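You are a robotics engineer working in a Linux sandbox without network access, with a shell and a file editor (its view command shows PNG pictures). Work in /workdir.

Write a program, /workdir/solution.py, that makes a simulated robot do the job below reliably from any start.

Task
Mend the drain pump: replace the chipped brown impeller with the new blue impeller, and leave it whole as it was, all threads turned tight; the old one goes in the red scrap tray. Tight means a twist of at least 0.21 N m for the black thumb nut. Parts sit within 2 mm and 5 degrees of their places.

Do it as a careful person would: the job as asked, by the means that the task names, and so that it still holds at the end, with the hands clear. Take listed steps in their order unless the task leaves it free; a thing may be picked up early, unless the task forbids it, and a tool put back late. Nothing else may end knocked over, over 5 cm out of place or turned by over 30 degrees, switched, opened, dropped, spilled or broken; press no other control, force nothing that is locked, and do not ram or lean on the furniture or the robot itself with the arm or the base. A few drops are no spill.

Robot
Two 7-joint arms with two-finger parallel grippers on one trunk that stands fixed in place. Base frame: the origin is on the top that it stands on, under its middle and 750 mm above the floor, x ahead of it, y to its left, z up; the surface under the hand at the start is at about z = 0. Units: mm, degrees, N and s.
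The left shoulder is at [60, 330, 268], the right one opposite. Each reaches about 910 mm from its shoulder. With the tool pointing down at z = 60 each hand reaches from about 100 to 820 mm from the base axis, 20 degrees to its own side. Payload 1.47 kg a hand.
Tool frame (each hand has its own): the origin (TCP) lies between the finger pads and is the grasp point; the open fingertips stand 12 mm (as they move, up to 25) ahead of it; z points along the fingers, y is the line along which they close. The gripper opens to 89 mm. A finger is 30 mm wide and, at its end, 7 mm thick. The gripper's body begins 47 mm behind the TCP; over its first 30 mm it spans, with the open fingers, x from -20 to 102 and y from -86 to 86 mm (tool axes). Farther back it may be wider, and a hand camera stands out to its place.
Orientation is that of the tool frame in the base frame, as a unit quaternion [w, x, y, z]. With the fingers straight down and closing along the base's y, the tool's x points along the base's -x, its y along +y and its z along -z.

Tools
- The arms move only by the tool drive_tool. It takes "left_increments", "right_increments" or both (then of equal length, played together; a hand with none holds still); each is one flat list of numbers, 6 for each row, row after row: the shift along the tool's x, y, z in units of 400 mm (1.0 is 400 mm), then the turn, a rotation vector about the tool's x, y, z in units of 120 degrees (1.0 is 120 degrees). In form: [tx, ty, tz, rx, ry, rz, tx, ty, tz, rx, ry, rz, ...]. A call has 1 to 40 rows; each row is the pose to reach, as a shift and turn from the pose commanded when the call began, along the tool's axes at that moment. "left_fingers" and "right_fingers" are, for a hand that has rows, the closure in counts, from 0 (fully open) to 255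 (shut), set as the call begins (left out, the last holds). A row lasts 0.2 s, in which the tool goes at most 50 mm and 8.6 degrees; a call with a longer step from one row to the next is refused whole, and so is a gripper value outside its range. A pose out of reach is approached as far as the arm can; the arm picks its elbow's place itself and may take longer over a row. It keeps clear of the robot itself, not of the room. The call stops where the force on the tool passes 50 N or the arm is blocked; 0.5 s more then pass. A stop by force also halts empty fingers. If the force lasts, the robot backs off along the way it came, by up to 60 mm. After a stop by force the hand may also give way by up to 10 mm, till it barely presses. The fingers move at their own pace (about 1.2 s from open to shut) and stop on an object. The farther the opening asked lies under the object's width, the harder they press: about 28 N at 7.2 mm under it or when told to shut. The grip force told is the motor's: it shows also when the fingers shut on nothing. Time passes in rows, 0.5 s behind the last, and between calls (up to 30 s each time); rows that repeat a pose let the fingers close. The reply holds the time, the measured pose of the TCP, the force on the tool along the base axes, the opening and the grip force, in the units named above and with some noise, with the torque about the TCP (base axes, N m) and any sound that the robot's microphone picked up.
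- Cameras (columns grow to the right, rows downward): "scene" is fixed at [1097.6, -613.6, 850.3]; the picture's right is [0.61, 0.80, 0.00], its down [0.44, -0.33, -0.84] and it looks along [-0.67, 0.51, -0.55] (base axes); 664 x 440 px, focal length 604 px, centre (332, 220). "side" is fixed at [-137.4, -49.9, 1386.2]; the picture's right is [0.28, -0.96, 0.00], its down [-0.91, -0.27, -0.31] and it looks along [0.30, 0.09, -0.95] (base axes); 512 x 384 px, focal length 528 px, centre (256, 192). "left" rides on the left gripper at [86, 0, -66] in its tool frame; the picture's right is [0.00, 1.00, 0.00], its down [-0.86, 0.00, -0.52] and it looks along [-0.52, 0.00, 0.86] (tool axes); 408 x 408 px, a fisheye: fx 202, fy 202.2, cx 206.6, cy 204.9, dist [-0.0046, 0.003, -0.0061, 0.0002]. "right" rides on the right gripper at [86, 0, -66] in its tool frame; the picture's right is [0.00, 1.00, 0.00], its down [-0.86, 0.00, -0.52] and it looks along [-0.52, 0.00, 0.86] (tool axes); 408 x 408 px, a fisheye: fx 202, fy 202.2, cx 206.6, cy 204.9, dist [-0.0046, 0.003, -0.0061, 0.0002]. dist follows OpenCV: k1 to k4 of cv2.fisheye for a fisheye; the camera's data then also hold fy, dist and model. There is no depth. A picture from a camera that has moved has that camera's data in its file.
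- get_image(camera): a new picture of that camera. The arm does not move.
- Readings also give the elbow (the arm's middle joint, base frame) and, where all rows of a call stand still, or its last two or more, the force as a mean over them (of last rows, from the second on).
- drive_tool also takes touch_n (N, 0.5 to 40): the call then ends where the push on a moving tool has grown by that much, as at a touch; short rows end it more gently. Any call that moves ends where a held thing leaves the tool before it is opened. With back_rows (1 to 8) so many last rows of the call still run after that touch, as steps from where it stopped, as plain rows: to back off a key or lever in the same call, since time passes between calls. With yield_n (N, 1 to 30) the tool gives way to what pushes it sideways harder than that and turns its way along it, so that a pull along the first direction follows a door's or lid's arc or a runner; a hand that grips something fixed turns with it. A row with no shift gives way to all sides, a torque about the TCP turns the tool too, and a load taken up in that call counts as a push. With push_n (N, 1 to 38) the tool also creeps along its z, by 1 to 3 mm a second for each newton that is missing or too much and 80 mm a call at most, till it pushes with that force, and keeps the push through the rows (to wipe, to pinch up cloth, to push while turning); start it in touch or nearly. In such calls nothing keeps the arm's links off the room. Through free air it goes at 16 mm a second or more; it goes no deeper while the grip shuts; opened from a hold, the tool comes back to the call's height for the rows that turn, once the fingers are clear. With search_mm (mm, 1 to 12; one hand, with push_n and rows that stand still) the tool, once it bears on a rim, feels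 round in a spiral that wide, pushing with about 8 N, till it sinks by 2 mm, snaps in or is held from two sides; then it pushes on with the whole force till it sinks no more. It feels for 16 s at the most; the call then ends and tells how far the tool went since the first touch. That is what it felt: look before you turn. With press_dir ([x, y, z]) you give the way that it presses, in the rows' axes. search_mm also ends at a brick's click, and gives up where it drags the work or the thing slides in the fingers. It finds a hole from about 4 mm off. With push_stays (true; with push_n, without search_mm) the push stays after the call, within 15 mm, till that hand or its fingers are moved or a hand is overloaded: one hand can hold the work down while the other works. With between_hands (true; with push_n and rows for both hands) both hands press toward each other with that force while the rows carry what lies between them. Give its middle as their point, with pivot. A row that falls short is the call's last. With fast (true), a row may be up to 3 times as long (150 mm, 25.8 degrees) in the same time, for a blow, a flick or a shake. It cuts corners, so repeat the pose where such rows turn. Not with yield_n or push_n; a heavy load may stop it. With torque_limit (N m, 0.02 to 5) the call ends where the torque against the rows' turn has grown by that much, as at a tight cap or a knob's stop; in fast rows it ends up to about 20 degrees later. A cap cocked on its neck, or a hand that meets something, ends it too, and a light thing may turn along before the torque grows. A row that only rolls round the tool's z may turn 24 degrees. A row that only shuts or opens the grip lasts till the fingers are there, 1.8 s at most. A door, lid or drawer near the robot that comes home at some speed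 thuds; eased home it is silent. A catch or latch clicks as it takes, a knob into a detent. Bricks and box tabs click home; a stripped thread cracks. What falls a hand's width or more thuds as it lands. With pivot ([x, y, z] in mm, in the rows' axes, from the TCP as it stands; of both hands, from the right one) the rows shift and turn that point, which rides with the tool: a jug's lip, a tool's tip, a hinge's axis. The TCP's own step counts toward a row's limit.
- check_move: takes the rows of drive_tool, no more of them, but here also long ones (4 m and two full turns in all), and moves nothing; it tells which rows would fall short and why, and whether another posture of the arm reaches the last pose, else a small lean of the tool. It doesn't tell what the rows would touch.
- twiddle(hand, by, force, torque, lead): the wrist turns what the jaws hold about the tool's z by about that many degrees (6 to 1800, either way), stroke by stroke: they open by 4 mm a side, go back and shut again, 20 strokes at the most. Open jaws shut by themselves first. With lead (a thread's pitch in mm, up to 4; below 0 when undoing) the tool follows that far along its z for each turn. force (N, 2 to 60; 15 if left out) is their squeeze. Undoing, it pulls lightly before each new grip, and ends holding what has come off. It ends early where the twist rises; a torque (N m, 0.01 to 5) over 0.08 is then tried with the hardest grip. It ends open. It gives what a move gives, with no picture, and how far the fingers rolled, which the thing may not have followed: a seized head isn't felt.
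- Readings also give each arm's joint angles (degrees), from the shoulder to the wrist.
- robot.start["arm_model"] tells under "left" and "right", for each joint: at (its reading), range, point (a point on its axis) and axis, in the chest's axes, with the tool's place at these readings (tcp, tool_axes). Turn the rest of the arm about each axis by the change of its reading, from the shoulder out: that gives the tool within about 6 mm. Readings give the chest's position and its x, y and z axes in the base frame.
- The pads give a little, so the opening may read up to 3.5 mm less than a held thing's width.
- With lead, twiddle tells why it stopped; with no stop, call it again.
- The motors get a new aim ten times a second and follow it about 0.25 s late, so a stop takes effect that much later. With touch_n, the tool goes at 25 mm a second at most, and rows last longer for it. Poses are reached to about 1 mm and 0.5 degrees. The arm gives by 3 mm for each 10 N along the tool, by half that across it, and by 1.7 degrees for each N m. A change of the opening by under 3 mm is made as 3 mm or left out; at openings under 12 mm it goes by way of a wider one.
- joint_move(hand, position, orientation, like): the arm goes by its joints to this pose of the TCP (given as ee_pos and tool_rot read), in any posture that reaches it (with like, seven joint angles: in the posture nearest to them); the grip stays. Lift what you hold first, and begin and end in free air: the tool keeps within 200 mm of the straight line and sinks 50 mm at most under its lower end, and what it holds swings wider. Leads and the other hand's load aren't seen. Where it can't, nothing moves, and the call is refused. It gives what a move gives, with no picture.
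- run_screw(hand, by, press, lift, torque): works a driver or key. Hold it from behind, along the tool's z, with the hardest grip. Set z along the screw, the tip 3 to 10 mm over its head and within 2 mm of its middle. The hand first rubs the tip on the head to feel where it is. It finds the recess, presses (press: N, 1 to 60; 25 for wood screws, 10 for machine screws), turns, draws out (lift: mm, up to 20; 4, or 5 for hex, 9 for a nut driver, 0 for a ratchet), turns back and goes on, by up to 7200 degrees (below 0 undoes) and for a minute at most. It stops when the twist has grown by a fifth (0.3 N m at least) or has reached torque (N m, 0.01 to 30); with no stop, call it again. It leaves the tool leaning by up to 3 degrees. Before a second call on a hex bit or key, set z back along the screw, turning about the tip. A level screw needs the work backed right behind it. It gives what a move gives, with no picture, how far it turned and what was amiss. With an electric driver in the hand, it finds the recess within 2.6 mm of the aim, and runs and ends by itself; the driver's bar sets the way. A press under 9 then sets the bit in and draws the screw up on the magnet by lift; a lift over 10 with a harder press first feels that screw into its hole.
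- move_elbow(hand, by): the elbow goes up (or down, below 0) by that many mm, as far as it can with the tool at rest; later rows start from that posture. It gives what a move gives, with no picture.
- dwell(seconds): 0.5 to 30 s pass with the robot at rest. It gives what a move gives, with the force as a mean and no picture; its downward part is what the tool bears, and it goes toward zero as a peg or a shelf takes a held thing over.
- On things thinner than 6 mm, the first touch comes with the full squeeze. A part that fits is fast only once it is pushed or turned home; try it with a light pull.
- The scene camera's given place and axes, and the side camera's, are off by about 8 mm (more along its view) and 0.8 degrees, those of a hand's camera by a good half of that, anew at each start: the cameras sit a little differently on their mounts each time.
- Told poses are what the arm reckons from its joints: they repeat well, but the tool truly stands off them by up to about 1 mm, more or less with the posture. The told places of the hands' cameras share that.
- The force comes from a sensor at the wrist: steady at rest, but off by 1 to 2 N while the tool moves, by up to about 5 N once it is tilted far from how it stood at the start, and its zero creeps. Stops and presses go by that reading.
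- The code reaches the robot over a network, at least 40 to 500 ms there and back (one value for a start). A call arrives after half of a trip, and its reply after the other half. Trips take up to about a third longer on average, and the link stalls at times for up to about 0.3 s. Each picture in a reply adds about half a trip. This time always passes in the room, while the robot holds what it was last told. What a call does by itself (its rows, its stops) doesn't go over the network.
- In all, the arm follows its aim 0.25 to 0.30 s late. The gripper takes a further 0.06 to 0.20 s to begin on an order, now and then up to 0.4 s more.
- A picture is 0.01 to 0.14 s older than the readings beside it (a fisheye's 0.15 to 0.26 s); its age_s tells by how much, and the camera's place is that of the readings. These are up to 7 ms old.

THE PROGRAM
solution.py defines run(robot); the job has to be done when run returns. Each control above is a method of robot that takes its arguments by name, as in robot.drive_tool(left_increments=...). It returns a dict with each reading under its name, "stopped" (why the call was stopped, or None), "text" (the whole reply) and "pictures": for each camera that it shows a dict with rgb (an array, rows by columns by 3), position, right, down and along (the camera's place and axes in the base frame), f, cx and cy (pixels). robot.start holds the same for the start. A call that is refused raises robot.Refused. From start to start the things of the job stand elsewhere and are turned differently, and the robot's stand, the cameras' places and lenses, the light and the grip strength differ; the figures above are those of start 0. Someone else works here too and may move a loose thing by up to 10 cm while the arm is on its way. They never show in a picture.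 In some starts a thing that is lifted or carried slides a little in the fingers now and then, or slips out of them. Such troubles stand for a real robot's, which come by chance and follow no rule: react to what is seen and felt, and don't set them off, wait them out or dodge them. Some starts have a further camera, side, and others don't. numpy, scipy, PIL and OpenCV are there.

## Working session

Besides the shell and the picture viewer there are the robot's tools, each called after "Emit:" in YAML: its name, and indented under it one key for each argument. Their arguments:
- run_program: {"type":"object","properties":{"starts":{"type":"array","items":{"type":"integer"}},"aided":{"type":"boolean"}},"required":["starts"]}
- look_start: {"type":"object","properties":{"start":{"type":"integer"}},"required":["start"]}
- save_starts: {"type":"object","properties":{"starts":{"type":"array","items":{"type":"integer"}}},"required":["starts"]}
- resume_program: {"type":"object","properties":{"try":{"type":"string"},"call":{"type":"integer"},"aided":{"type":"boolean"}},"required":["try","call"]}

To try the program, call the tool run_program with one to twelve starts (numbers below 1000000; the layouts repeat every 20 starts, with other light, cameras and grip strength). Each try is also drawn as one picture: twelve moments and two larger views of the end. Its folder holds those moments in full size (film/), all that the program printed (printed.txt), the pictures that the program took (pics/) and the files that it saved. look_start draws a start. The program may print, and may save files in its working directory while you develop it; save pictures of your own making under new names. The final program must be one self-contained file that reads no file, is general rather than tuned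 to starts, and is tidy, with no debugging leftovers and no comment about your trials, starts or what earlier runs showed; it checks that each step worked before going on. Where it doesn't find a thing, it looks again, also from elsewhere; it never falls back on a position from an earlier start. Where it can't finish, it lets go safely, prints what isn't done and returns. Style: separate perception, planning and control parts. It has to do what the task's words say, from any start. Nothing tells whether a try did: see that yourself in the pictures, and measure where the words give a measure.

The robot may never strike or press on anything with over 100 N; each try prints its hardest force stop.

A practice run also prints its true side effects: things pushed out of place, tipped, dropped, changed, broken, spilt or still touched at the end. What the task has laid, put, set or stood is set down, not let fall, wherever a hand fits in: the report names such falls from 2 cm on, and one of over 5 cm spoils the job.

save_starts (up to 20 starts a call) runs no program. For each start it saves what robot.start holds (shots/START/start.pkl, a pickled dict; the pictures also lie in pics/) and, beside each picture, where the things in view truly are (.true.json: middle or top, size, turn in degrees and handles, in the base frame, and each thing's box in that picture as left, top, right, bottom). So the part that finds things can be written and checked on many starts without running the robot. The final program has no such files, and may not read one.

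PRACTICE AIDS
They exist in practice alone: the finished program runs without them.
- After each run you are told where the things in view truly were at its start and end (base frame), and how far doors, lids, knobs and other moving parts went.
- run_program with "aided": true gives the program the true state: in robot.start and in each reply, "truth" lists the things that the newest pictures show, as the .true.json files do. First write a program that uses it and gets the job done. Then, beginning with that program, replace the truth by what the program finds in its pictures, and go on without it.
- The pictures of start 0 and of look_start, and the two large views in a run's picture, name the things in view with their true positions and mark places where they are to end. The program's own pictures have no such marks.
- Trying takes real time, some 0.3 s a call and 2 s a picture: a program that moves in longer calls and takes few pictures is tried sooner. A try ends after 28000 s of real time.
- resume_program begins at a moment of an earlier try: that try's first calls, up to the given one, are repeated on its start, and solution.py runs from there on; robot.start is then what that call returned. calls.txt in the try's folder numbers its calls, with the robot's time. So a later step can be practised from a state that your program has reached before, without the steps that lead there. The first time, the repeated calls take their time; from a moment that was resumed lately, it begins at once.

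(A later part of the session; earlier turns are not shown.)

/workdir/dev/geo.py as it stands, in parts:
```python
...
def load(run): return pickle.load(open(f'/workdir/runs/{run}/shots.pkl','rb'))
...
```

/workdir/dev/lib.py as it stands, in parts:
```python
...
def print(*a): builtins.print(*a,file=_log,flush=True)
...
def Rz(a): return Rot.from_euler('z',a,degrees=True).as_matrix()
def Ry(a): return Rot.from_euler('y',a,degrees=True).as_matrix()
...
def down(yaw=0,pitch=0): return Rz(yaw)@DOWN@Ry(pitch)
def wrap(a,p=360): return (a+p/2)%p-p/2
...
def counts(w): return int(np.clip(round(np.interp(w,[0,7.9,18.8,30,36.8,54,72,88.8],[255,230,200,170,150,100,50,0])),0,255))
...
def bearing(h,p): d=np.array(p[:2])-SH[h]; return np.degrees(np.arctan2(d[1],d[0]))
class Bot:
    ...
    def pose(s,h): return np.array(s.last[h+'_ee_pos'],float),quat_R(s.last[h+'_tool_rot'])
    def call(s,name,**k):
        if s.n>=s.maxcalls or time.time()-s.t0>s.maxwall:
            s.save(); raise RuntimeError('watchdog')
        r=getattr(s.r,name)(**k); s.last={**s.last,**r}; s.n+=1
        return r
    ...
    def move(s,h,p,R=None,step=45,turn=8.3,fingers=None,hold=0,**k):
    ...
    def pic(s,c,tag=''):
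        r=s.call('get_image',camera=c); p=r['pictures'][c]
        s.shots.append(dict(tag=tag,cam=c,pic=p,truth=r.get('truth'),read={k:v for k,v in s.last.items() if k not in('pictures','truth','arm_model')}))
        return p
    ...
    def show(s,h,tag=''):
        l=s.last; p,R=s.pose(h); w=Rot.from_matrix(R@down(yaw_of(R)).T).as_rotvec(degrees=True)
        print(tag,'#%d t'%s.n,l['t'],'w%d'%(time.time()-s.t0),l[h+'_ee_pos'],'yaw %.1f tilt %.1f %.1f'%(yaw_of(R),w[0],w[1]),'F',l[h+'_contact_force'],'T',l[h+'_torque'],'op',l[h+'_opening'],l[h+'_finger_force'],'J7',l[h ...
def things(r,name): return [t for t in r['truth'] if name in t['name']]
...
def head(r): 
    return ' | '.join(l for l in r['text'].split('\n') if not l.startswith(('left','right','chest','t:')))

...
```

View /workdir/v/m_a.png

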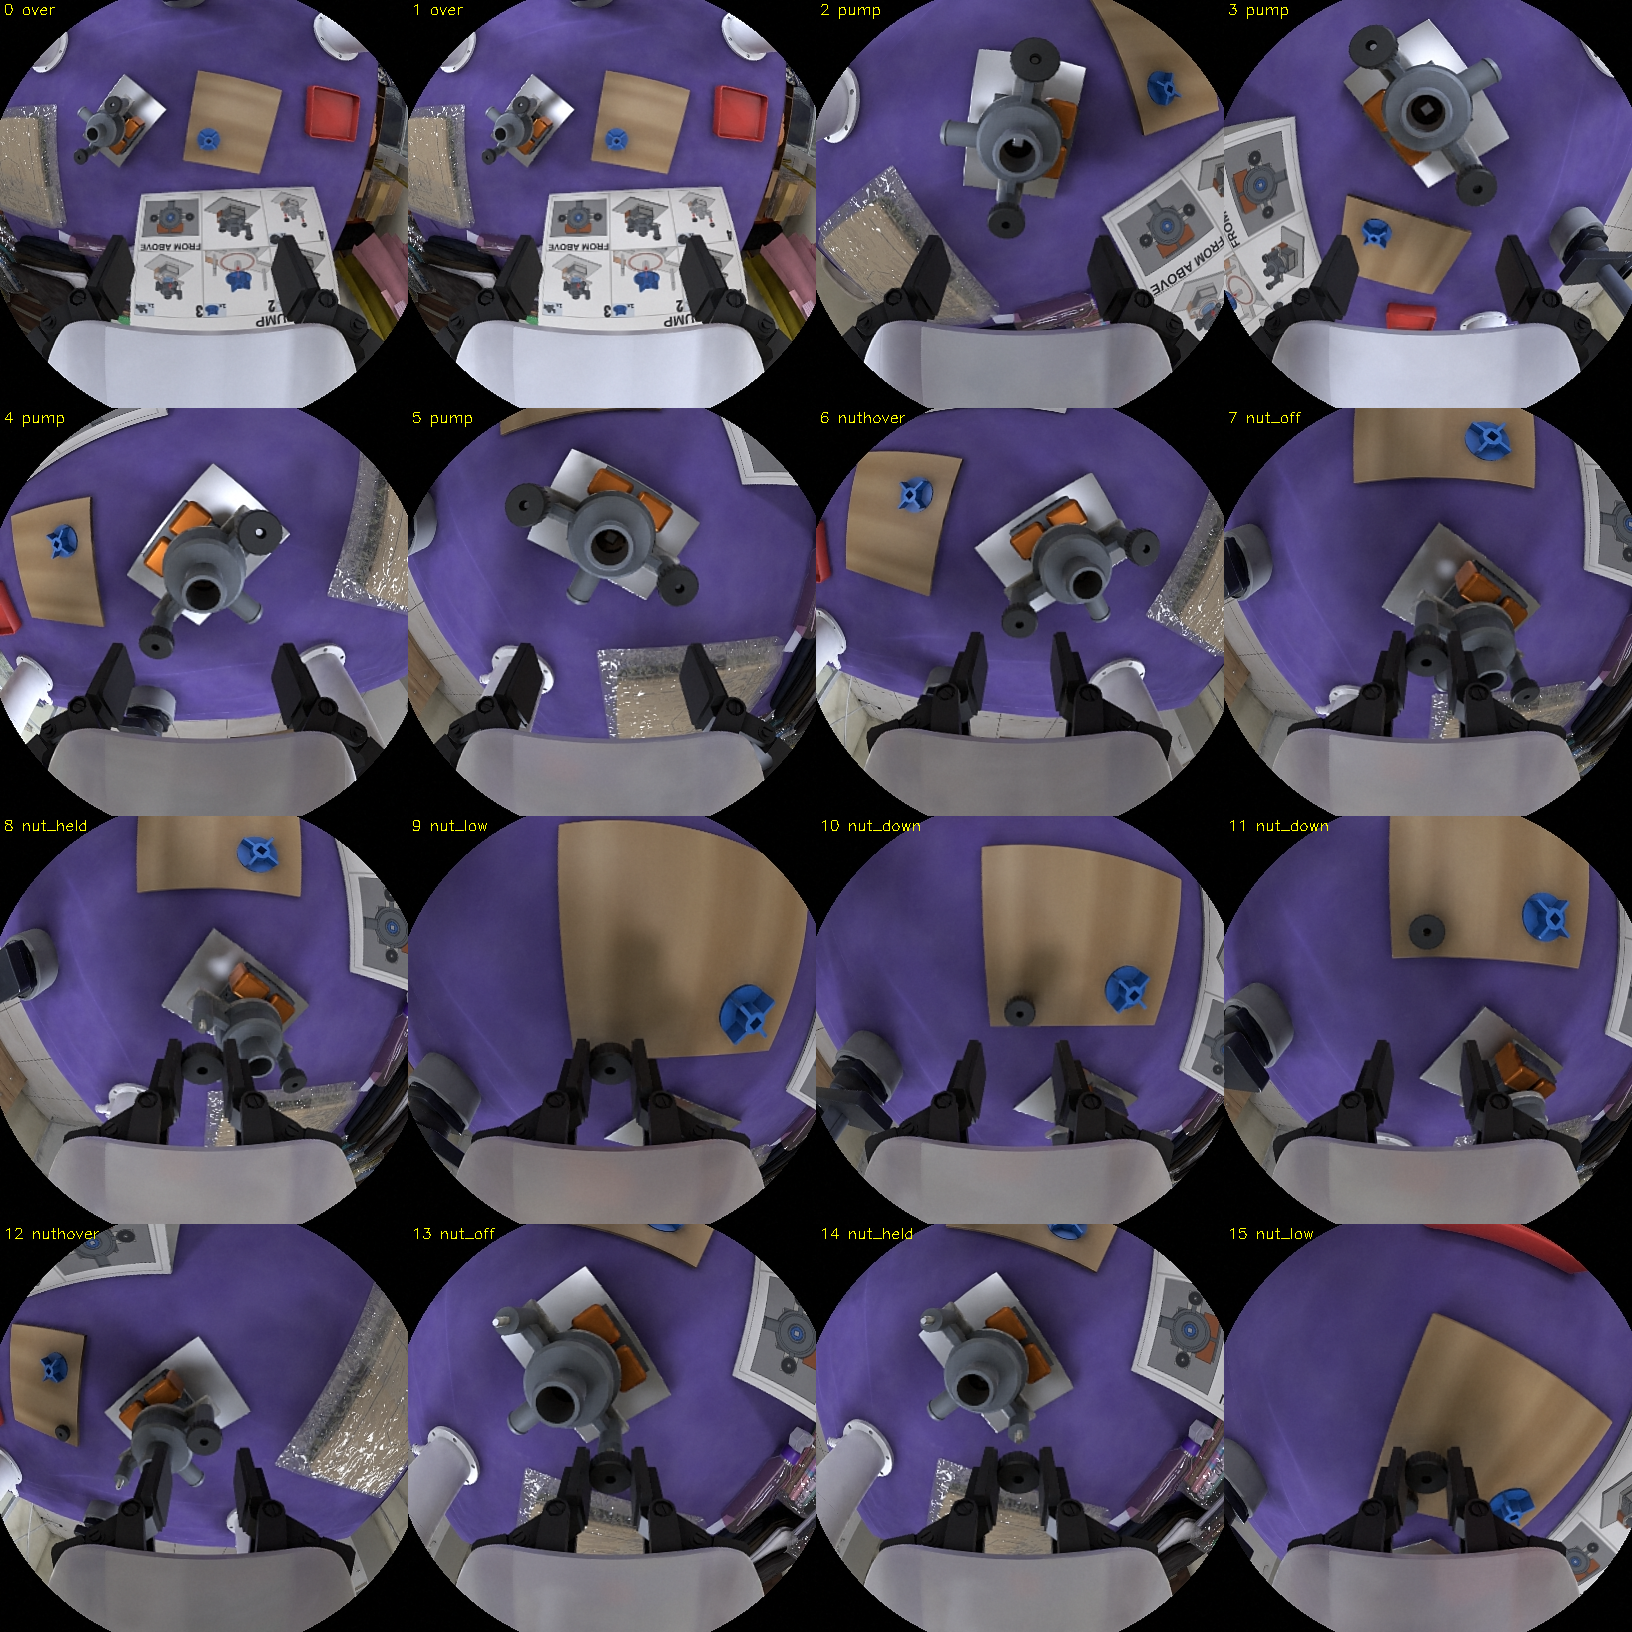

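View /workdir/v/m_b.png

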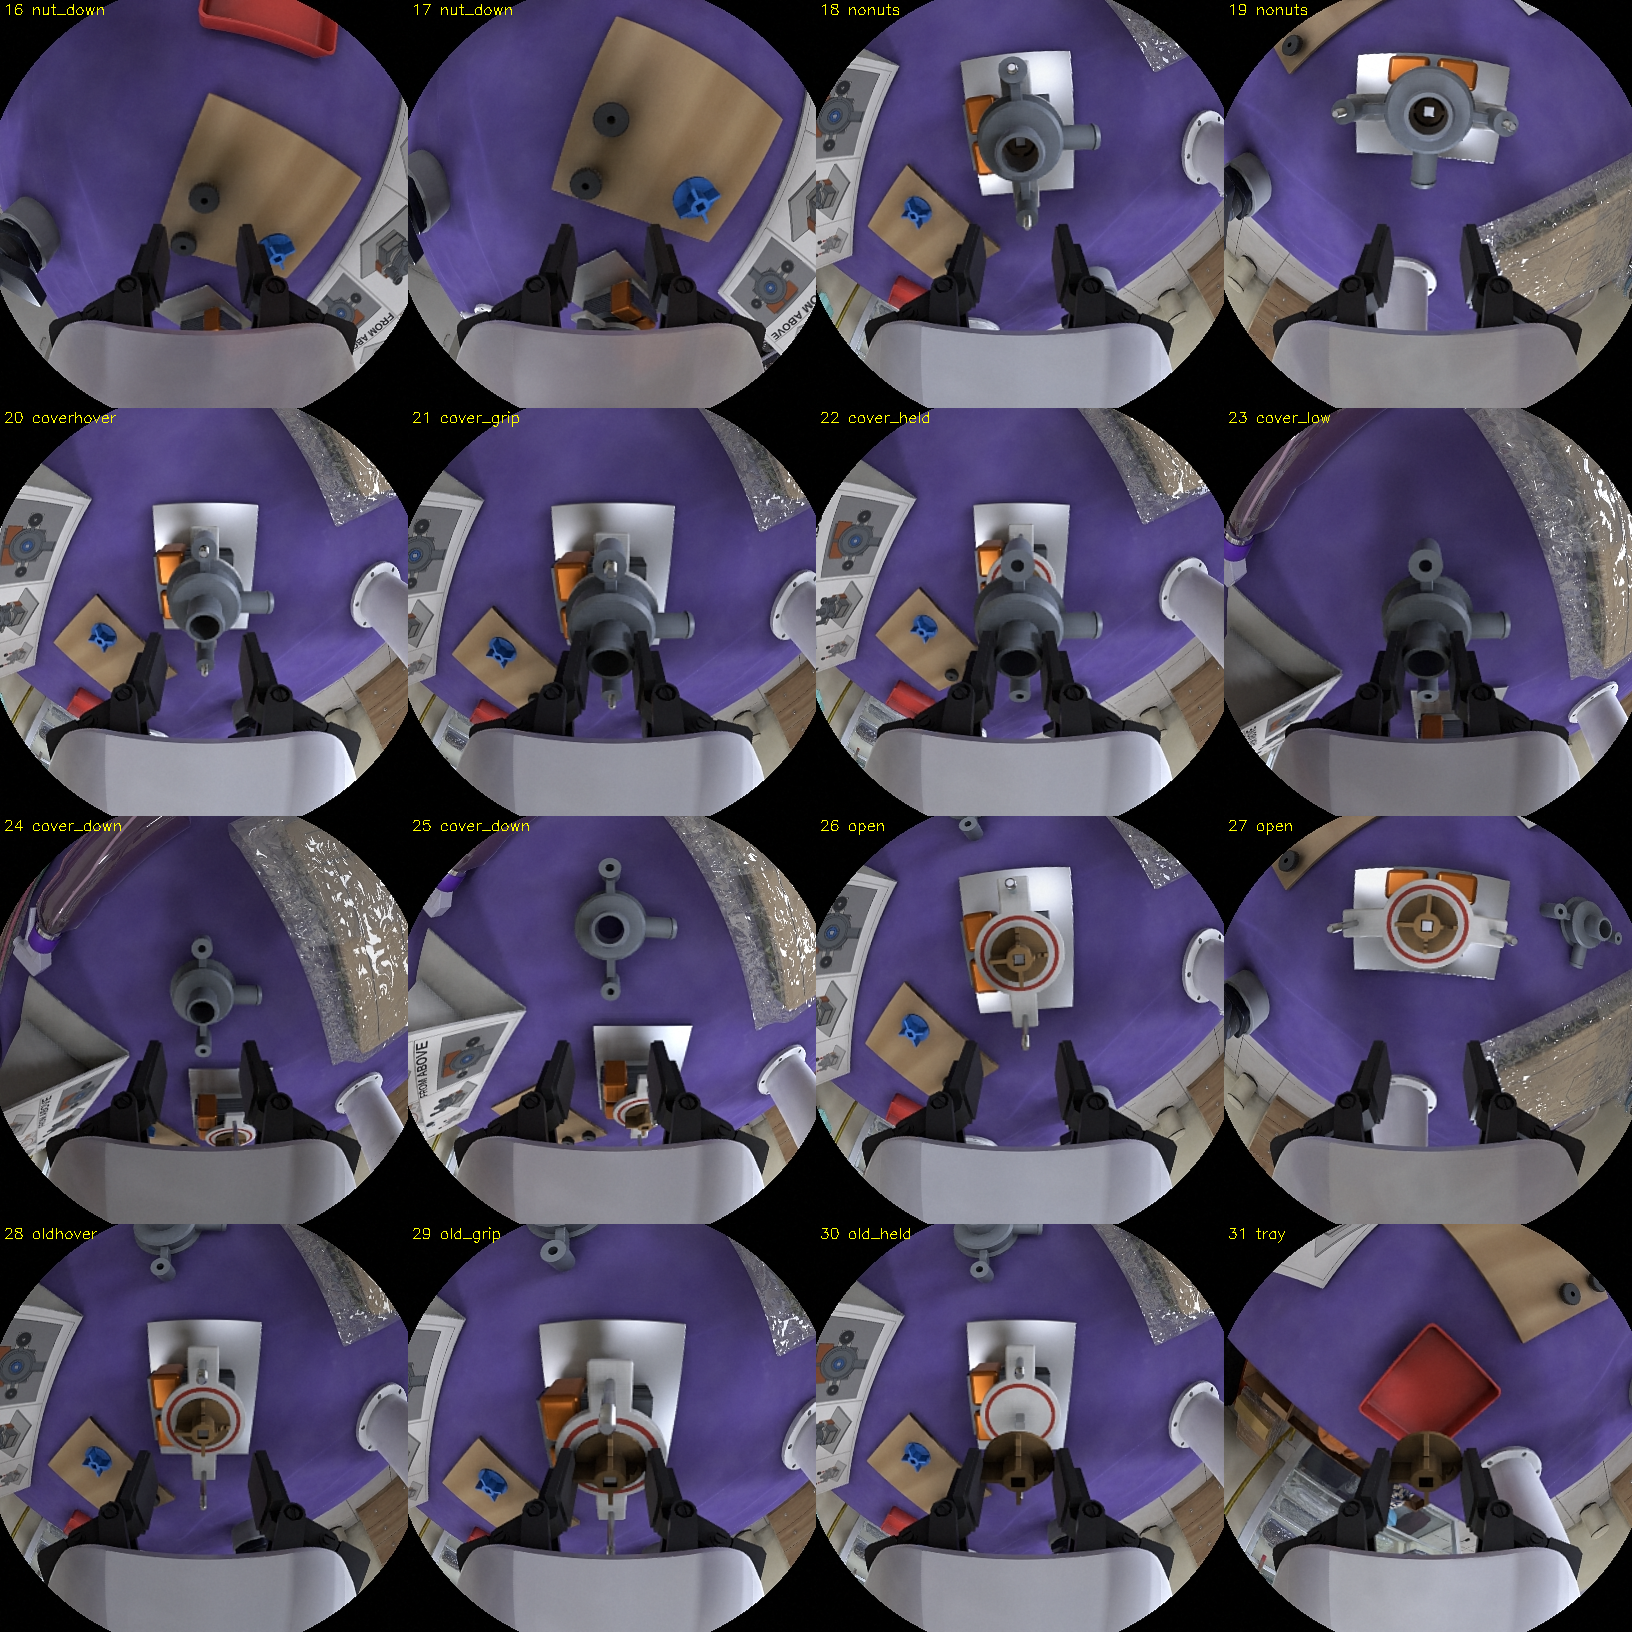

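View /workdir/v/m_c.png

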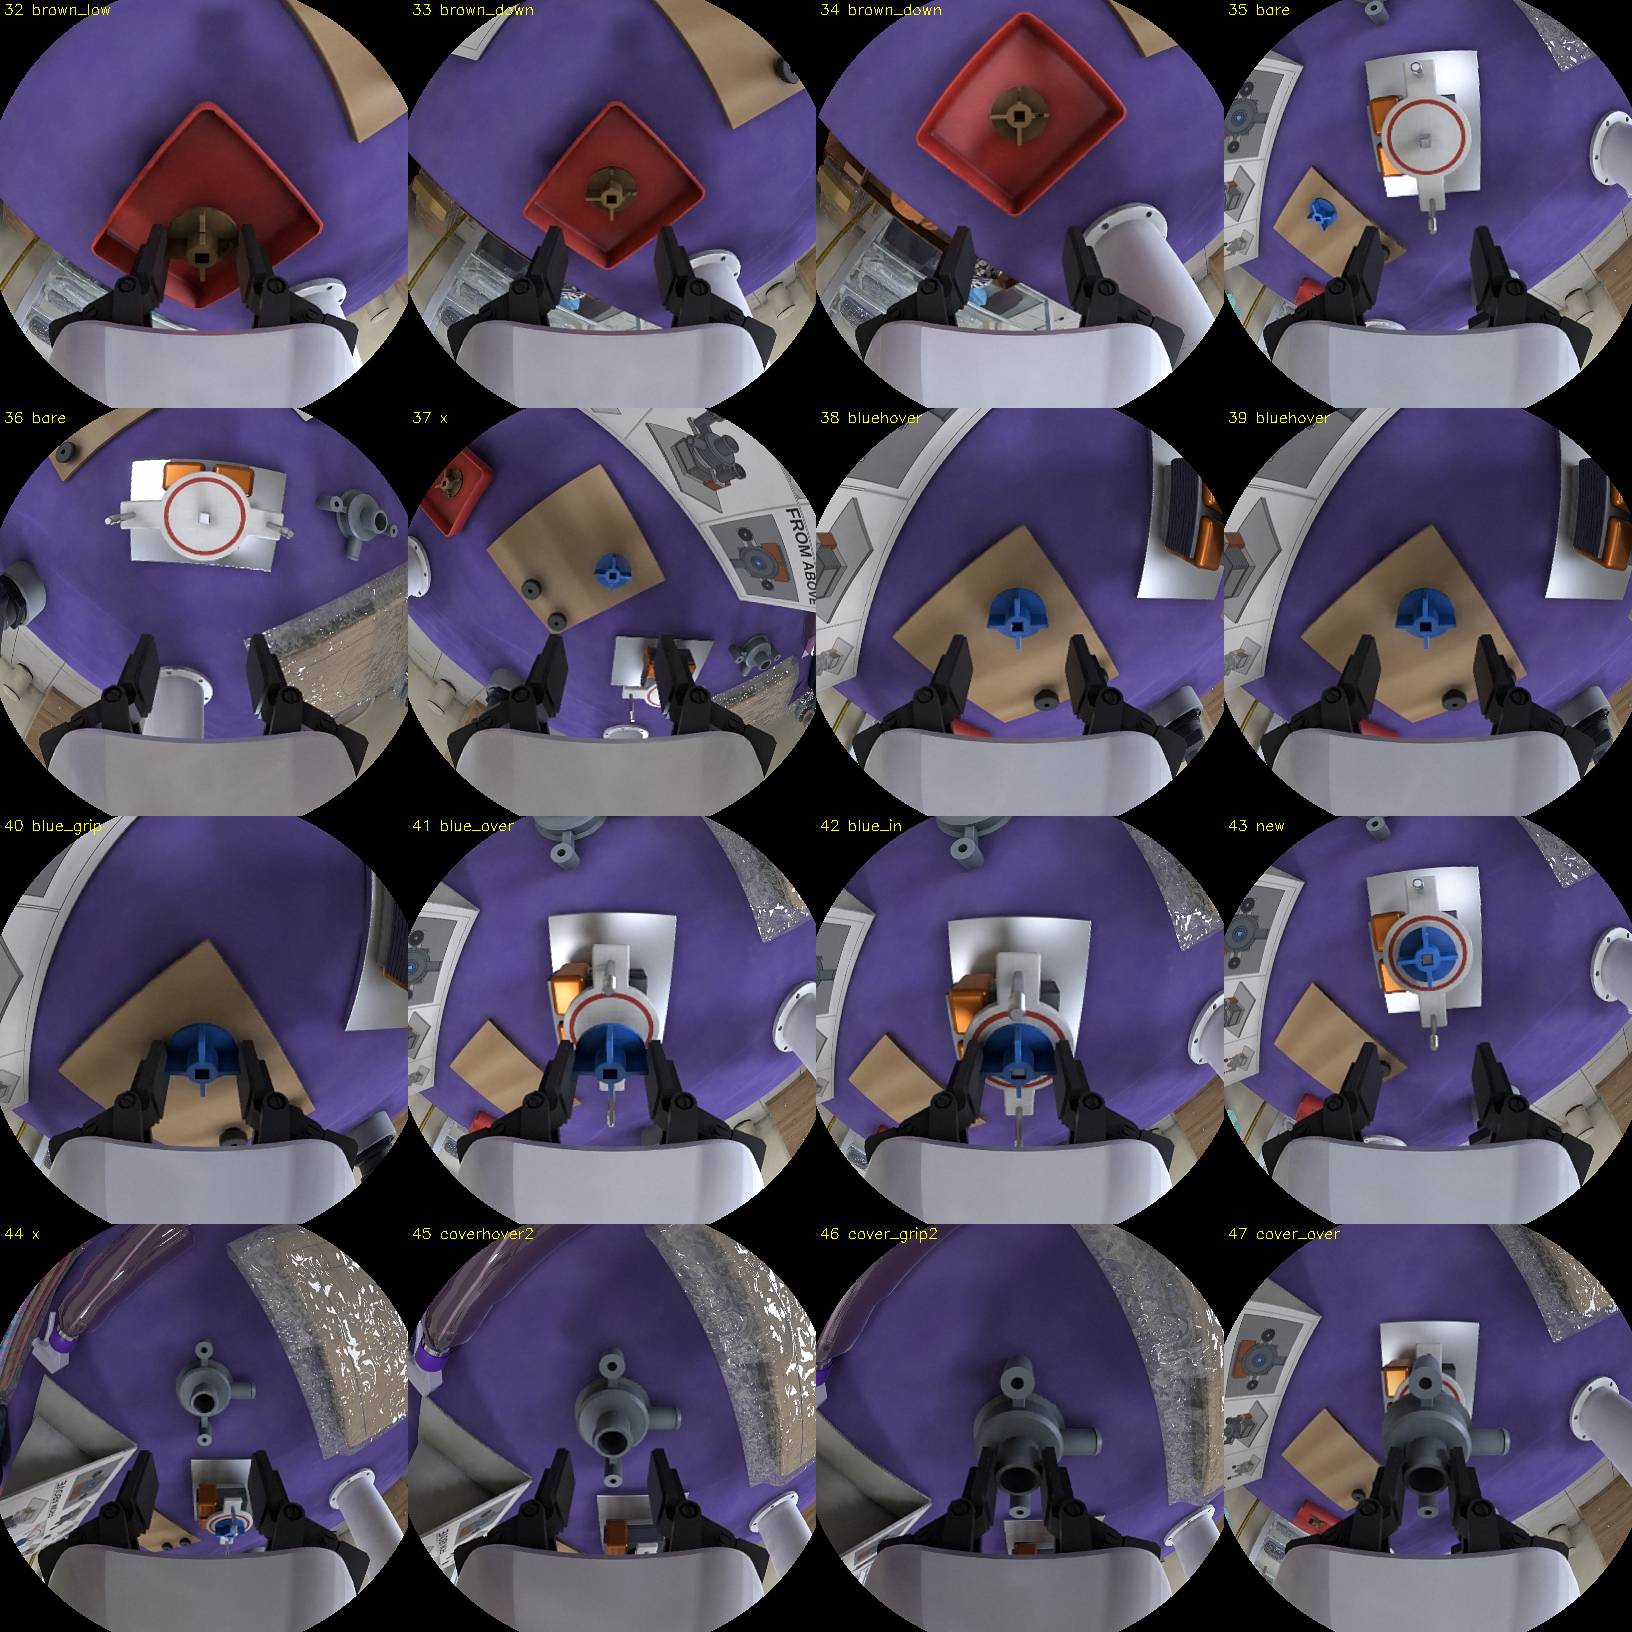

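```bash
cd /workdir; cat > dev/lay.py <<'E'
import json,glob,numpy as np,pickle
for s in range(20):
    T={}
    for f in glob.glob(f'/workdir/shots/{s}/pics/*.true.json'):
        d=json.load(open(f)); d=d if isinstance(d,list) else d.get('things',d)
        for t in d: T.setdefault(t['name'],t)
    g=lambda n:[t for k,t in T.items() if n in k]
    m=g('motor')[0]; c=np.array(m['centre'][:2]); d=c-[60,-330]
    st=pickle.load(open(f'/workdir/shots/{s}/start.pkl','rb'))
    print(s,'pump',c,m['yaw'],'rdist %.0f az %.0f'%(np.hypot(*d),np.degrees(np.arctan2(d[1],d[0]))),'|',' '.join('%s %s %s %d'%(n,g(n)[0]['centre'][:2],g(n)[0]['size'][:2] if n in('leaflet',) else '',g(n)[0]['yaw']) for n in('board','red scrap','blue','trous','leaflet') if g(n)),st['left_ee_pos'],st['right_ee_pos'])
print(T.keys())
E
python dev/lay.py; python -c "
import pickle;s=pickle.load(open('/workdir/shots/0/start.pkl','rb'));print(s['arm_model']['right'])"
```

```text
0 pump [ 260. -135.] -94.0 rdist 279 az 44 | board [258.0, 82.0]  -78 red scrap [259.0, 316.0]  -79 blue [274.0, 43.0]  172 trous [352.0, -523.0]  -103 leaflet [560.0, 100.0] [420.0, 193.0] -90 [386.2, 64.1, 337.0] [447.5, -383.5, 309.9]
1 pump [ 218. -201.] -35.0 rdist 204 az 39 | board [299.0, 49.0]  -80 red scrap [267.0, 269.0]  -86 blue [242.0, 74.0]  22 trous [352.0, -573.0]  -103 leaflet [550.0, 90.0] [420.0, 193.0] -90 [462.3, 16.4, 300.6] [339.8, -411.9, 339.3]
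2 pump [ 288. -138.] -45.0 rdist 298 az 40 | board [302.0, 93.0]  -100 red scrap [256.0, 318.0]  -88 blue [334.0, 47.0]  -136 leaflet [546.0, 103.0] [420.0, 193.0] -87 [378.0, 104.2, 293.7] [339.4, -195.2, 379.7]
3 pump [ 328. -230.] -144.0 rdist 286 az 20 | board [246.0, 22.0]  -82 blue [250.0, 26.0]  130 trous [352.0, -573.0]  -103 leaflet [564.0, 76.0] [420.0, 193.0] -90 [319.0, -30.4, 387.4] [422.5, -492.9, 282.1]
4 pump [ 225. -263.] -98.0 rdist 178 az 22 | board [279.0, 26.0]  -98 red scrap [261.0, 214.0]  -85 blue [189.0, -5.0]  91 trous [352.0, -573.0]  -103 leaflet [552.0, 69.0] [420.0, 193.0] -94 [461.9, -28.7, 325.5] [353.5, -535.0, 341.4]
5 pump [ 246. -156.] -26.0 rdist 255 az 43 | board [348.0, 104.0]  -85 red scrap [317.0, 304.0]  -107 blue [292.0, 130.0]  -112 trous [402.0, -523.0]  -103 leaflet [597.0, 123.0] [420.0, 193.0] -94 [386.0, 69.8, 368.5] [372.1, -274.1, 367.8]
6 pump [ 223. -248.] -73.0 rdist 182 az 27 | board [301.0, 29.0]  -100 blue [325.0, -33.0]  151 trous [352.0, -573.0]  -103 leaflet [541.0, 107.0] [420.0, 193.0] -93 [317.4, -37.0, 376.1] [373.2, -521.1, 324.8]
7 pump [ 179. -165.] -89.0 rdist 203 az 54 | blue [200.0, 4.0]  159 trous [302.0, -573.0]  -103 leaflet [490.0, 93.0] [420.0, 193.0] -88 [463.0, 12.5, 364.7] [425.7, -478.9, 277.2]
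8 pump [ 162. -151.] -141.0 rdist 206 az 60 | board [235.0, 107.0]  -87 blue [213.0, 33.0]  53 trous [302.0, -523.0]  -103 leaflet [504.0, 97.0] [420.0, 193.0] -88 [461.5, 30.3, 317.9] [373.7, -449.1, 387.2]
9 pump [ 337. -180.] -121.0 rdist 315 az 28 | board [335.0, 83.0]  -87 red scrap [298.0, 274.0]  -79 blue [293.0, 85.0]  -156 trous [402.0, -523.0]  -103 leaflet [609.0, 92.0] [420.0, 193.0] -88 [390.1, 35.7, 319.9] [416.8, -344.1, 307.8]
10 pump [ 334. -239.] -103.0 rdist 289 az 18 | board [261.0, 49.0]  -86 blue [258.0, 16.0]  -13 trous [352.0, -573.0]  -103 leaflet [544.0, 58.0] [420.0, 193.0] -84 [390.4, -40.8, 333.6] [401.8, -415.4, 327.7]
11 pump [ 276. -202.] -110.0 rdist 251 az 31 | board [342.0, 87.0]  -91 blue [247.0, 9.0]  132 trous [402.0, -523.0]  -103 leaflet [590.0, 98.0] [420.0, 193.0] -90 [462.0, 26.7, 387.8] [343.1, -310.3, 385.1]
12 pump [ 283. -192.] -76.0 rdist 262 az 32 | board [293.0, 30.0]  -101 red scrap [245.0, 230.0]  -98 blue [203.0, -29.0]  -66 trous [352.0, -573.0]  -103 leaflet [543.0, 64.0] [420.0, 193.0] -93 [463.2, 3.3, 298.1] [417.9, -485.9, 311.0]
13 pump [ 238. -147.] -142.0 rdist 255 az 46 | board [288.0, 87.0]  -78 red scrap [259.0, 293.0]  -90 blue [237.0, 77.0]  108 trous [352.0, -523.0]  -103 leaflet [553.0, 115.0] [420.0, 193.0] -93 [462.3, 32.5, 258.1] [344.6, -308.8, 377.7]
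14 pump [ 355. -180.] -80.0 rdist 331 az 27 | board [299.0, 32.0]  -93 red scrap [266.0, 230.0]  -71 blue [227.0, 37.0]  -62 trous [352.0, -573.0]  -103 leaflet [562.0, 71.0] [420.0, 193.0] -91 [384.6, 73.8, 341.9] [357.2, -295.0, 318.0]
15 pump [ 250. -139.] -138.0 rdist 269 az 45 | board [347.0, 78.0]  -93 blue [325.0, 23.0]  108 trous [402.0, -523.0]  -103 leaflet [598.0, 114.0] [420.0, 193.0] -93 [317.2, 44.3, 369.2] [371.8, -274.7, 339.5]
16 pump [ 217. -235.] -59.0 rdist 184 az 31 | board [290.0, 40.0]  -90 red scrap [260.0, 252.0]  -110 blue [227.0, 67.0]  -167 trous [352.0, -573.0]  -103 leaflet [544.0, 116.0] [420.0, 193.0] -94 [390.0, -35.0, 296.6] [380.8, -440.6, 384.9]
17 pump [ 349. -165.] -56.0 rdist 333 az 30 | board [307.0, 47.0]  -91 red scrap [257.0, 232.0]  -90 blue [208.0, 70.0]  162 trous [352.0, -573.0]  -103 leaflet [560.0, 50.0] [420.0, 193.0] -90 [381.6, 89.1, 335.2] [274.2, -668.3, 278.8]
18 pump [ 316. -129.] -67.0 rdist 325 az 38 | board [267.0, 90.0]  -90 red scrap [247.0, 271.0]  -81 blue [239.0, 109.0]  90 trous [352.0, -523.0]  -103 leaflet [552.0, 114.0] [420.0, 193.0] -93 [382.2, 85.2, 294.1] [414.8, -206.0, 309.0]
19 pump [ 268. -219.] -102.0 rdist 236 az 28 | board [265.0, 56.0]  -84 red scrap [262.0, 251.0]  -87 blue [250.0, 58.0]  52 trous [352.0, -573.0]  -103 leaflet [548.0, 88.0] [420.0, 193.0] -87 [390.5, -31.5, 293.7] [394.5, -399.5, 327.5]
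dict_keys(['pump motor', 'new blue impeller', 'pump cover', 'black thumb nut', 'scrap', 'drain pump leaflet', 'pump parts board', 'bagged beige trousers', 'open laundry bag', 'folded sarong', 'perfume spray bottle', 'paper slip', 'red scrap tray', 'perfume bottle trigger'])
{'at': [-60.58, -25.0, 43.3, 120.31, 17.2, 78.95, 156.52], 'range': [[-175.0, 175.0], [-116.0, 118.0], [-175.0, 175.0], [-3.0, 181.0], [-175.0, 175.0], [-95.0, 178.0], [-175.0, 175.0]], 'point': [[60.0, -330.0, 0.0], [60.0, -330.0, 0.0], [-0.8, -222.1, 265.6], [47.5, -234.6, 281.7], [378.0, -353.2, 288.7], [378.0, -353.2, 288.7], [447.7, -383.4, 191.7]], 'axis': [[0.0, 0.0, 1.0], [0.8711, 0.4912, 0.0], [-0.2076, 0.3682, 0.9063], [0.3287, 0.8989, -0.2899], [0.9002, -0.391, -0.1918], [0.3985, 0.9172, 0.0003], [0.0, 0.0003, -1.0]], 'slides': [False, False, False, False, False, False, False], 'tcp': [447.7, -383.4, 41.9], 'tool_axes': [[-1.0, 0.0001, 0.0], [0.0001, 1.0, 0.0003], [0.0, 0.0003, -1.0]]}
```

View /workdir/runs/009_start22/film.png

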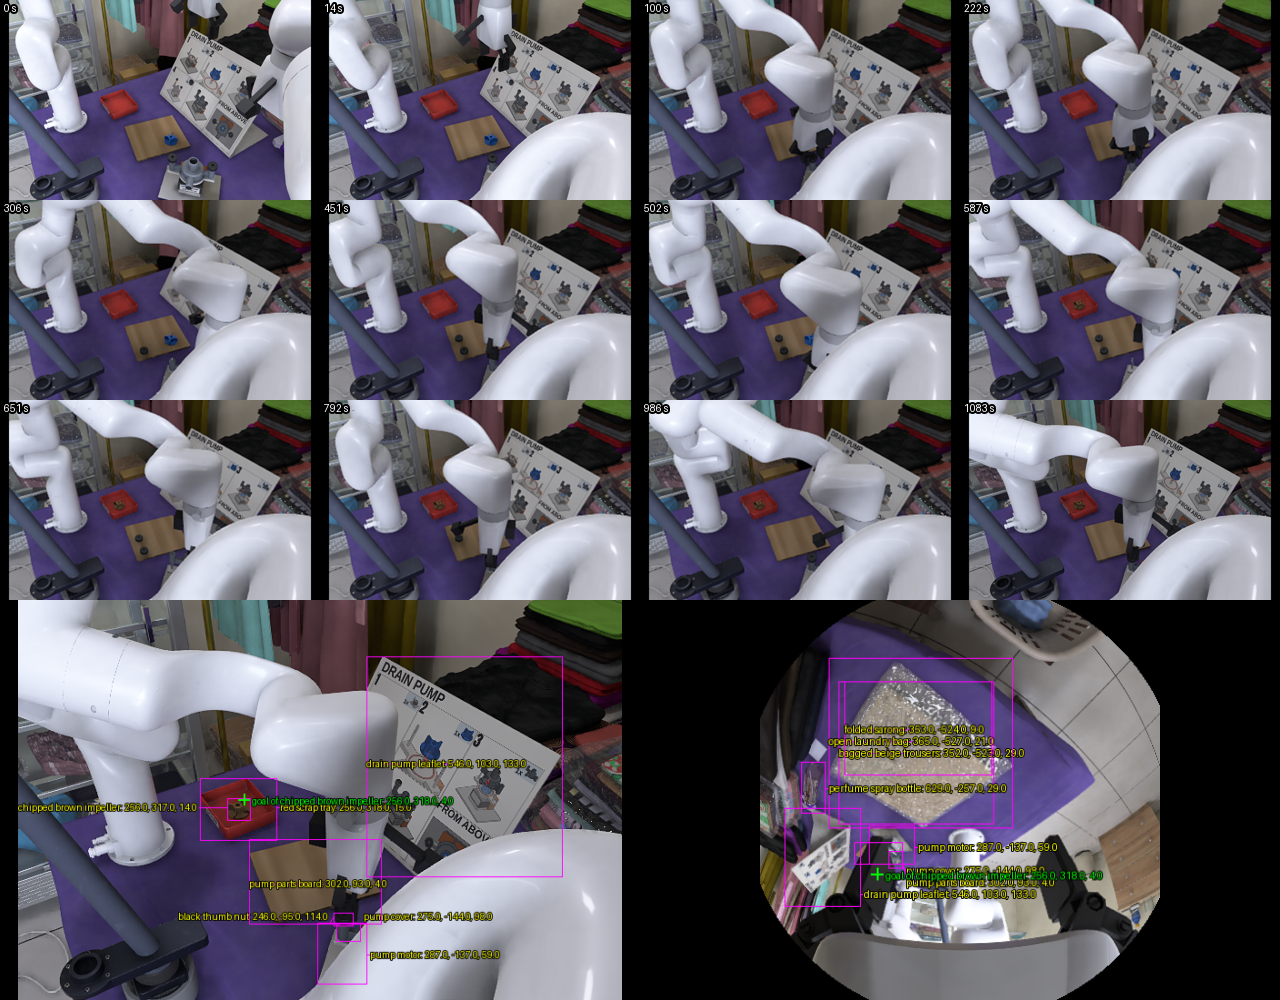

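```bash
cd /workdir; grep -n "oldlift" runs/009_start*/log.txt | cut -c1-700; cat > dev/e7.py <<'E'
import re
def rows_for(b,h,poses):
    p0,R0=b.pose(h)
    return [float(x) for q,Q in poses for x in np.r_[R0.T@(q-p0)/400,Rot.from_matrix(R0.T@Q).as_rotvec(degrees=True)/120]]
def path(b,h,p,R,n=4):
    p0,R0=b.pose(h)
    j=(1 if h=='left' else -1)*b.last[h+'_joint angles'][6]-(bearing(h,p)-bearing(h,p0))
    # twist about the tool axis, chosen inside the wrist range
    a=np.cross(R0[:,2],R[:,2]); s=np.linalg.norm(a); w=a/max(s,1e-9)*np.arctan2(s,R0[:,2]@R[:,2])
    R1=Rot.from_rotvec(w).as_matrix()@R0; M=R1.T@R; tw=-np.degrees(np.arctan2(M[1,0],M[0,0])); tw=wrap(j+tw)-j
    return [(p0+(p-p0)*i/n,Rot.from_rotvec(w*i/n).as_matrix()@R0@Rz(-tw*i/n)) for i in range(1,n+1)]
def run(robot):
    b=Bot(robot,400,500)
    b.move('left',[330,40,340],down(0),fingers=0); b.pic('left')
    m=things(b.last,'motor')[0]; c=np.r_[m['centre'][:2],0]; cy=m['yaw']; print(c,cy)
    b.move('right',[400,-500,330],down(0),fingers=255)
    b.move('left',c+[0,0,300],down(cy),fingers=counts(46)); b.move('left',c+[0,0,200]); b.show('left'); b.show('right')
    first=True
    for phi in (-110,-80,-50,-20):
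        for t in (30,45,60,80):
            out=[]
            for rho in (0,90,180,270):
                R=Rz(phi)@Ry(t)@down(180+rho); P=c+Rz(phi)@[45,0,72]-R[:,2]*25
                rp=path(b,'right',P-R[:,2]*120,R)+[(P,R)]
                lp=[(c+[0,0,99],b.pose('left')[1])]*len(rp)
                try:
                    r=b.call('check_move',left_increments=rows_for(b,'left',lp),right_increments=rows_for(b,'right',rp))
                    print('  ',phi,t,rho,head(r)[:600])
                except robot.Refused as e: print('  ',phi,t,rho,'refused',e)
E
cat dev/lib.py dev/e7.py > solution.py
```

```text
runs/009_start0/log.txt:37:oldlift 99.9:[2.2, 1.9, -2.5] 99.9:[2.7, 0.9, -4.8] 99.9:[3.5, -1.2, -8.5] 100.0:[4.1, -2.4, -10.6] 100.0:[2.7, -1.9, -12.9] 101.6:[-0.2, 0.6, -16.7] 103.2:[0.4, 0.2, -17.7] 104.4:[0.4, 0.1, -18.0] 106.2:[0.5, 0.2, -18.2] 107.3:[0.4, 0.2, -18.2] 109.1:[0.4, 0.2, -18.2] 110.0:[0.4, 0.4, -18.2] 111.9:[0.2, 0.2, -18.2] 113.5:[0.3, 0.3, -18.4]
runs/009_start14/log.txt:37:oldlift 99.1:[0.2, -0.3, -2.1] 99.1:[1.2, -2.1, -5.9] 99.1:[1.8, -3.1, -7.6] 99.1:[1.6, -3.2, -10.2] 99.1:[1.2, -3.2, -11.3] 101.1:[0.4, 1.0, -16.0] 101.9:[0.7, 0.5, -16.4] 102.9:[-0.3, 0.2, -16.8] 119.9:[-0.4, 0.8, -17.7] 121.7:[0.1, 0.7, -17.2] 123.1:[0.3, 0.7, -17.5] 124.6:[-0.4, 0.3, -17.5] 126.0:[-0.2, 0.5, -17.2] 127.4:[-0.3, 0.4, -17.6]
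runs/009_start22/log.txt:37:oldlift 99.0:[0.4, -0.9, -2.5] 99.0:[1.2, -2.5, -6.8] 99.4:[1.3, -2.8, -8.0] 100.4:[2.0, -3.5, -9.2] 102.0:[2.3, -2.3, -9.1] 103.3:[2.2, -2.4, -9.3] 105.0:[2.2, -2.4, -9.3] 107.5:[1.8, -1.2, -7.1] 111.9:[0.0, 0.7, -2.3] 114.4:[0.1, -0.2, -0.3] 114.9:[0.0, -0.2, -0.5] 116.7:[0.3, -0.2, -0.3] 118.5:[0.1, -0.2, -0.3] 119.5:[0.1, 0.0, -0.5]
runs/009_start25/log.txt:37:oldlift 99.2:[0.1, -5.2, -1.3] 99.4:[0.8, -6.2, -4.6] 99.4:[1.3, -5.3, -6.0] 99.6:[1.4, -5.3, -7.5] 99.9:[0.8, -3.6, -9.2] 100.3:[0.8, -3.2, -10.3] 117.1:[0.1, -0.2, -17.7] 110.8:[0.2, 0.0, -17.4] 112.4:[0.0, -0.2, -17.6] 113.6:[0.2, -0.1, -17.9] 114.6:[-0.1, -0.1, -17.7] 116.4:[0.2, -0.1, -17.8] 118.7:[0.2, -0.2, -17.8] 119.6:[0.1, 0.0, -17.9]
runs/009_start4/log.txt:37:oldlift 99.0:[2.1, -4.2, -2.0] 99.1:[2.7, -5.7, -4.9] 99.1:[2.1, -4.5, -5.9] 99.4:[2.0, -5.4, -8.4] 99.4:[1.9, -4.7, -9.2] 99.8:[0.8, -3.2, -10.8] 118.4:[0.6, -0.8, 2.2] 118.4:[0.5, 2.2, 13.0] 118.4:[0.9, 0.6, 10.1] 118.4:[1.2, -0.1, 8.5] 118.4:[1.3, -1.8, 5.6] 118.4:[1.2, -1.4, 4.7] 115.0:[-2.0, -0.8, -3.6] 119.8:[0.2, -0.4, -0.5]
runs/009_start8/log.txt:41:oldlift 98.5:[1.2, -0.7, -2.7] 98.5:[1.6, -2.7, -7.1] 98.5:[1.8, -4.0, -9.2] 98.7:[1.5, -3.2, -11.7] 99.9:[1.5, -0.4, -16.1] 101.2:[1.2, -0.4, -16.5] 102.6:[0.7, 0.0, -17.6] 103.7:[1.0, 0.1, -17.7] 104.8:[0.9, 0.1, -17.7] 107.2:[0.9, 0.2, -17.7] 108.4:[0.9, 0.0, -17.5] 109.5:[0.9, 0.2, -17.7] 111.6:[0.7, -0.1, -17.4] 112.7:[0.8, 0.2, -17.7]
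```

Emit:
run_program:
  starts: [0,4,8]
  aided: true

```text
start 0: the program ran to its end; ended at 44 s after 69 calls; force stops 0; side effects: none; picture: runs/010_start0/film.png
truly, at the start (base frame, mm): pump motor middle [260.0, -135.0, 59.0], turned -94.0 degrees; new blue impeller middle [274.0, 43.0, 18.0], turned 172.0 degrees; pump cover middle [246.0, -132.0, 98.0], turned -94.0 degrees; black thumb nut middle [263.0, -78.0, 114.0], turned -94.0 degrees; black thumb nut middle [256.0, -187.0, 114.0], turned -94.0 degrees; scrap top [259.0, 316.0, 4.0], turned -79.0 degrees; drain pump leaflet middle [560.0, 100.0, 133.0], turned -90.0 degrees; bagged beige trousers middle [352.0, -523.0, 29.0], turned -103.0 degrees; open laundry bag middle [365.0, -527.0, 21.0]; folded sarong middle [353.0, -524.0, 9.0], turned -103.0 degrees; perfume spray bottle middle [629.0, -257.0, 29.0], turned 173.0 degrees; pump parts board middle [258.0, 82.0, 4.0], turned -78.0 degrees; paper slip middle [624.0, -420.0, 1.0], its own corners [[616.0, -378.0, 0.0], [588.0, -443.0, 0.0], [632.0, -462.0, 0.0], [660.0, -398.0, 0.0]], 100% lying open; perfume bottle trigger middle [662.0, -188.0, 29.0], turned to -0.0 degrees (shut 0.0, open 16.0); folded sweater middle [811.0, -532.0, 129.0], turned -97.0 degrees; red scrap tray middle [259.0, 316.0, 15.0], turned -79.0 degrees
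truly, at the end (base frame, mm): pump motor middle [260.0, -135.0, 59.0], turned -94.0 degrees; new blue impeller middle [274.0, 43.0, 18.0], turned 172.0 degrees; pump cover middle [246.0, -132.0, 98.0], turned -94.0 degrees; black thumb nut middle [263.0, -78.0, 114.0], turned -94.0 degrees; black thumb nut middle [256.0, -187.0, 114.0], turned -94.0 degrees; scrap top [259.0, 316.0, 4.0], turned -79.0 degrees; pump parts board middle [258.0, 82.0, 4.0], turned -78.0 degrees; bagged beige trousers middle [352.0, -523.0, 29.0], turned -103.0 degrees; open laundry bag middle [365.0, -527.0, 21.0]; folded sarong middle [353.0, -524.0, 9.0], turned -103.0 degrees; drain pump leaflet middle [560.0, 100.0, 133.0], turned -90.0 degrees; paper slip middle [624.0, -420.0, 1.0], its own corners [[616.0, -378.0, 0.0], [588.0, -443.0, 0.0], [632.0, -462.0, 0.0], [660.0, -398.0, 0.0]], 100% lying open; perfume spray bottle middle [629.0, -257.0, 29.0], turned 173.0 degrees; perfume bottle trigger middle [662.0, -188.0, 29.0], turned to -0.0 degrees (shut 0.0, open 16.0)
truly, parts that move: perfume bottle trigger turns from 0 (shut) to 16 (open) degrees: -0 at the start, -0 to -0 on the way, -0 at the end

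start 4: the program ran to its end; ended at 20 s after 69 calls; force stops 0; side effects: none; picture: runs/010_start4/film.png
truly, at the start (base frame, mm): pump motor middle [225.0, -263.0, 59.0], turned -98.0 degrees; new blue impeller middle [189.0, -5.0, 18.0], turned 91.0 degrees; pump cover middle [212.0, -258.0, 98.0], turned -98.0 degrees; black thumb nut middle [232.0, -206.0, 114.0], turned -98.0 degrees; black thumb nut middle [218.0, -315.0, 114.0], turned -98.0 degrees; chipped brown impeller middle [225.0, -263.0, 82.0], turned -98.0 degrees; scrap top [261.0, 214.0, 4.0], turned -85.0 degrees; drain pump leaflet middle [552.0, 69.0, 133.0], turned -94.0 degrees; bagged beige trousers middle [352.0, -573.0, 29.0], turned -103.0 degrees; open laundry bag middle [365.0, -577.0, 21.0]; folded sarong middle [353.0, -574.0, 9.0], turned -103.0 degrees; pump parts board middle [279.0, 26.0, 4.0], turned -98.0 degrees; perfume bottle trigger middle [662.0, -238.0, 29.0], turned to -0.0 degrees (shut 0.0, open 16.0); paper slip middle [624.0, -470.0, 1.0], its own corners [[616.0, -429.0, 0.0], [588.0, -493.0, 0.0], [632.0, -512.0, 0.0], [660.0, -448.0, 0.0]], 100% lying open; red scrap tray middle [261.0, 214.0, 15.0], turned -85.0 degrees
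truly, at the end (base frame, mm): pump motor middle [225.0, -263.0, 59.0], turned -98.0 degrees; new blue impeller middle [189.0, -5.0, 18.0], turned 91.0 degrees; pump cover middle [212.0, -258.0, 98.0], turned -98.0 degrees; black thumb nut middle [232.0, -206.0, 114.0], turned -98.0 degrees; black thumb nut middle [218.0, -315.0, 114.0], turned -98.0 degrees; chipped brown impeller middle [225.0, -263.0, 82.0], turned -98.0 degrees; scrap top [261.0, 214.0, 4.0], turned -85.0 degrees; bagged beige trousers middle [352.0, -573.0, 29.0], turned -103.0 degrees; open laundry bag middle [365.0, -577.0, 21.0]; folded sarong middle [353.0, -574.0, 9.0], turned -103.0 degrees; paper slip middle [624.0, -470.0, 1.0], its own corners [[616.0, -429.0, 0.0], [588.0, -493.0, 0.0], [632.0, -512.0, 0.0], [660.0, -448.0, 0.0]], 100% lying open; pump parts board middle [279.0, 26.0, 4.0], turned -98.0 degrees; perfume spray bottle middle [629.0, -307.0, 29.0], turned 173.0 degrees
truly, parts that move: perfume bottle trigger turns from 0 (shut) to 16 (open) degrees: -0 at the start, -0 to -0 on the way, -0 at the end

start 8: the program ran to its end; ended at 34 s after 69 calls; force stops 0; side effects: none; picture: runs/010_start8/film.png
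truly, at the start (base frame, mm): pump motor middle [162.0, -151.0, 59.0], turned -141.0 degrees; new blue impeller middle [213.0, 33.0, 18.0], turned 53.0 degrees; pump cover middle [155.0, -139.0, 98.0], turned -141.0 degrees; black thumb nut middle [207.0, -115.0, 114.0], turned -141.0 degrees; black thumb nut middle [121.0, -184.0, 114.0], turned -141.0 degrees; chipped brown impeller middle [162.0, -151.0, 82.0], turned -141.0 degrees; scrap top [217.0, 294.0, 4.0], turned -87.0 degrees; drain pump leaflet middle [504.0, 97.0, 133.0], turned -88.0 degrees; bagged beige trousers middle [302.0, -523.0, 29.0], turned -103.0 degrees; open laundry bag middle [315.0, -527.0, 21.0]; folded sarong middle [303.0, -524.0, 9.0], turned -103.0 degrees; perfume bottle trigger middle [612.0, -188.0, 29.0], turned to -0.0 degrees (shut 0.0, open 16.0); pump parts board middle [235.0, 107.0, 4.0], turned -87.0 degrees; paper slip middle [574.0, -420.0, 1.0], its own corners [[566.0, -379.0, 0.0], [538.0, -443.0, 0.0], [582.0, -462.0, 0.0], [610.0, -398.0, 0.0]], 100% lying open; perfume spray bottle middle [579.0, -257.0, 29.0], turned 173.0 degrees; folded t-shirt middle [813.0, 172.0, 93.0], turned -87.0 degrees
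truly, at the end (base frame, mm): pump motor middle [162.0, -151.0, 59.0], turned -141.0 degrees; new blue impeller middle [213.0, 33.0, 18.0], turned 53.0 degrees; pump cover middle [155.0, -139.0, 98.0], turned -141.0 degrees; black thumb nut middle [207.0, -115.0, 114.0], turned -141.0 degrees; black thumb nut middle [121.0, -184.0, 114.0], turned -141.0 degrees; chipped brown impeller middle [162.0, -151.0, 82.0], turned -141.0 degrees; scrap top [217.0, 294.0, 4.0], turned -87.0 degrees; bagged beige trousers middle [302.0, -523.0, 29.0], turned -103.0 degrees; open laundry bag middle [315.0, -527.0, 21.0]; pump parts board middle [235.0, 107.0, 4.0], turned -87.0 degrees; folded sarong middle [303.0, -524.0, 9.0], turned -103.0 degrees; paper slip middle [574.0, -420.0, 1.0], its own corners [[566.0, -379.0, 0.0], [538.0, -443.0, 0.0], [582.0, -462.0, 0.0], [610.0, -398.0, 0.0]], 100% lying open; folded sweater middle [761.0, -533.0, 129.0], turned -97.0 degrees; perfume spray bottle middle [579.0, -257.0, 29.0], turned 173.0 degrees; drain pump leaflet middle [504.0, 97.0, 133.0], turned -88.0 degrees; folded shirt middle [770.0, -508.0, 101.0], turned -92.0 degrees
truly, parts that move: perfume bottle trigger turns from 0 (shut) to 16 (open) degrees: -0 at the start, -0 to -0 on the way, -0 at the end
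```

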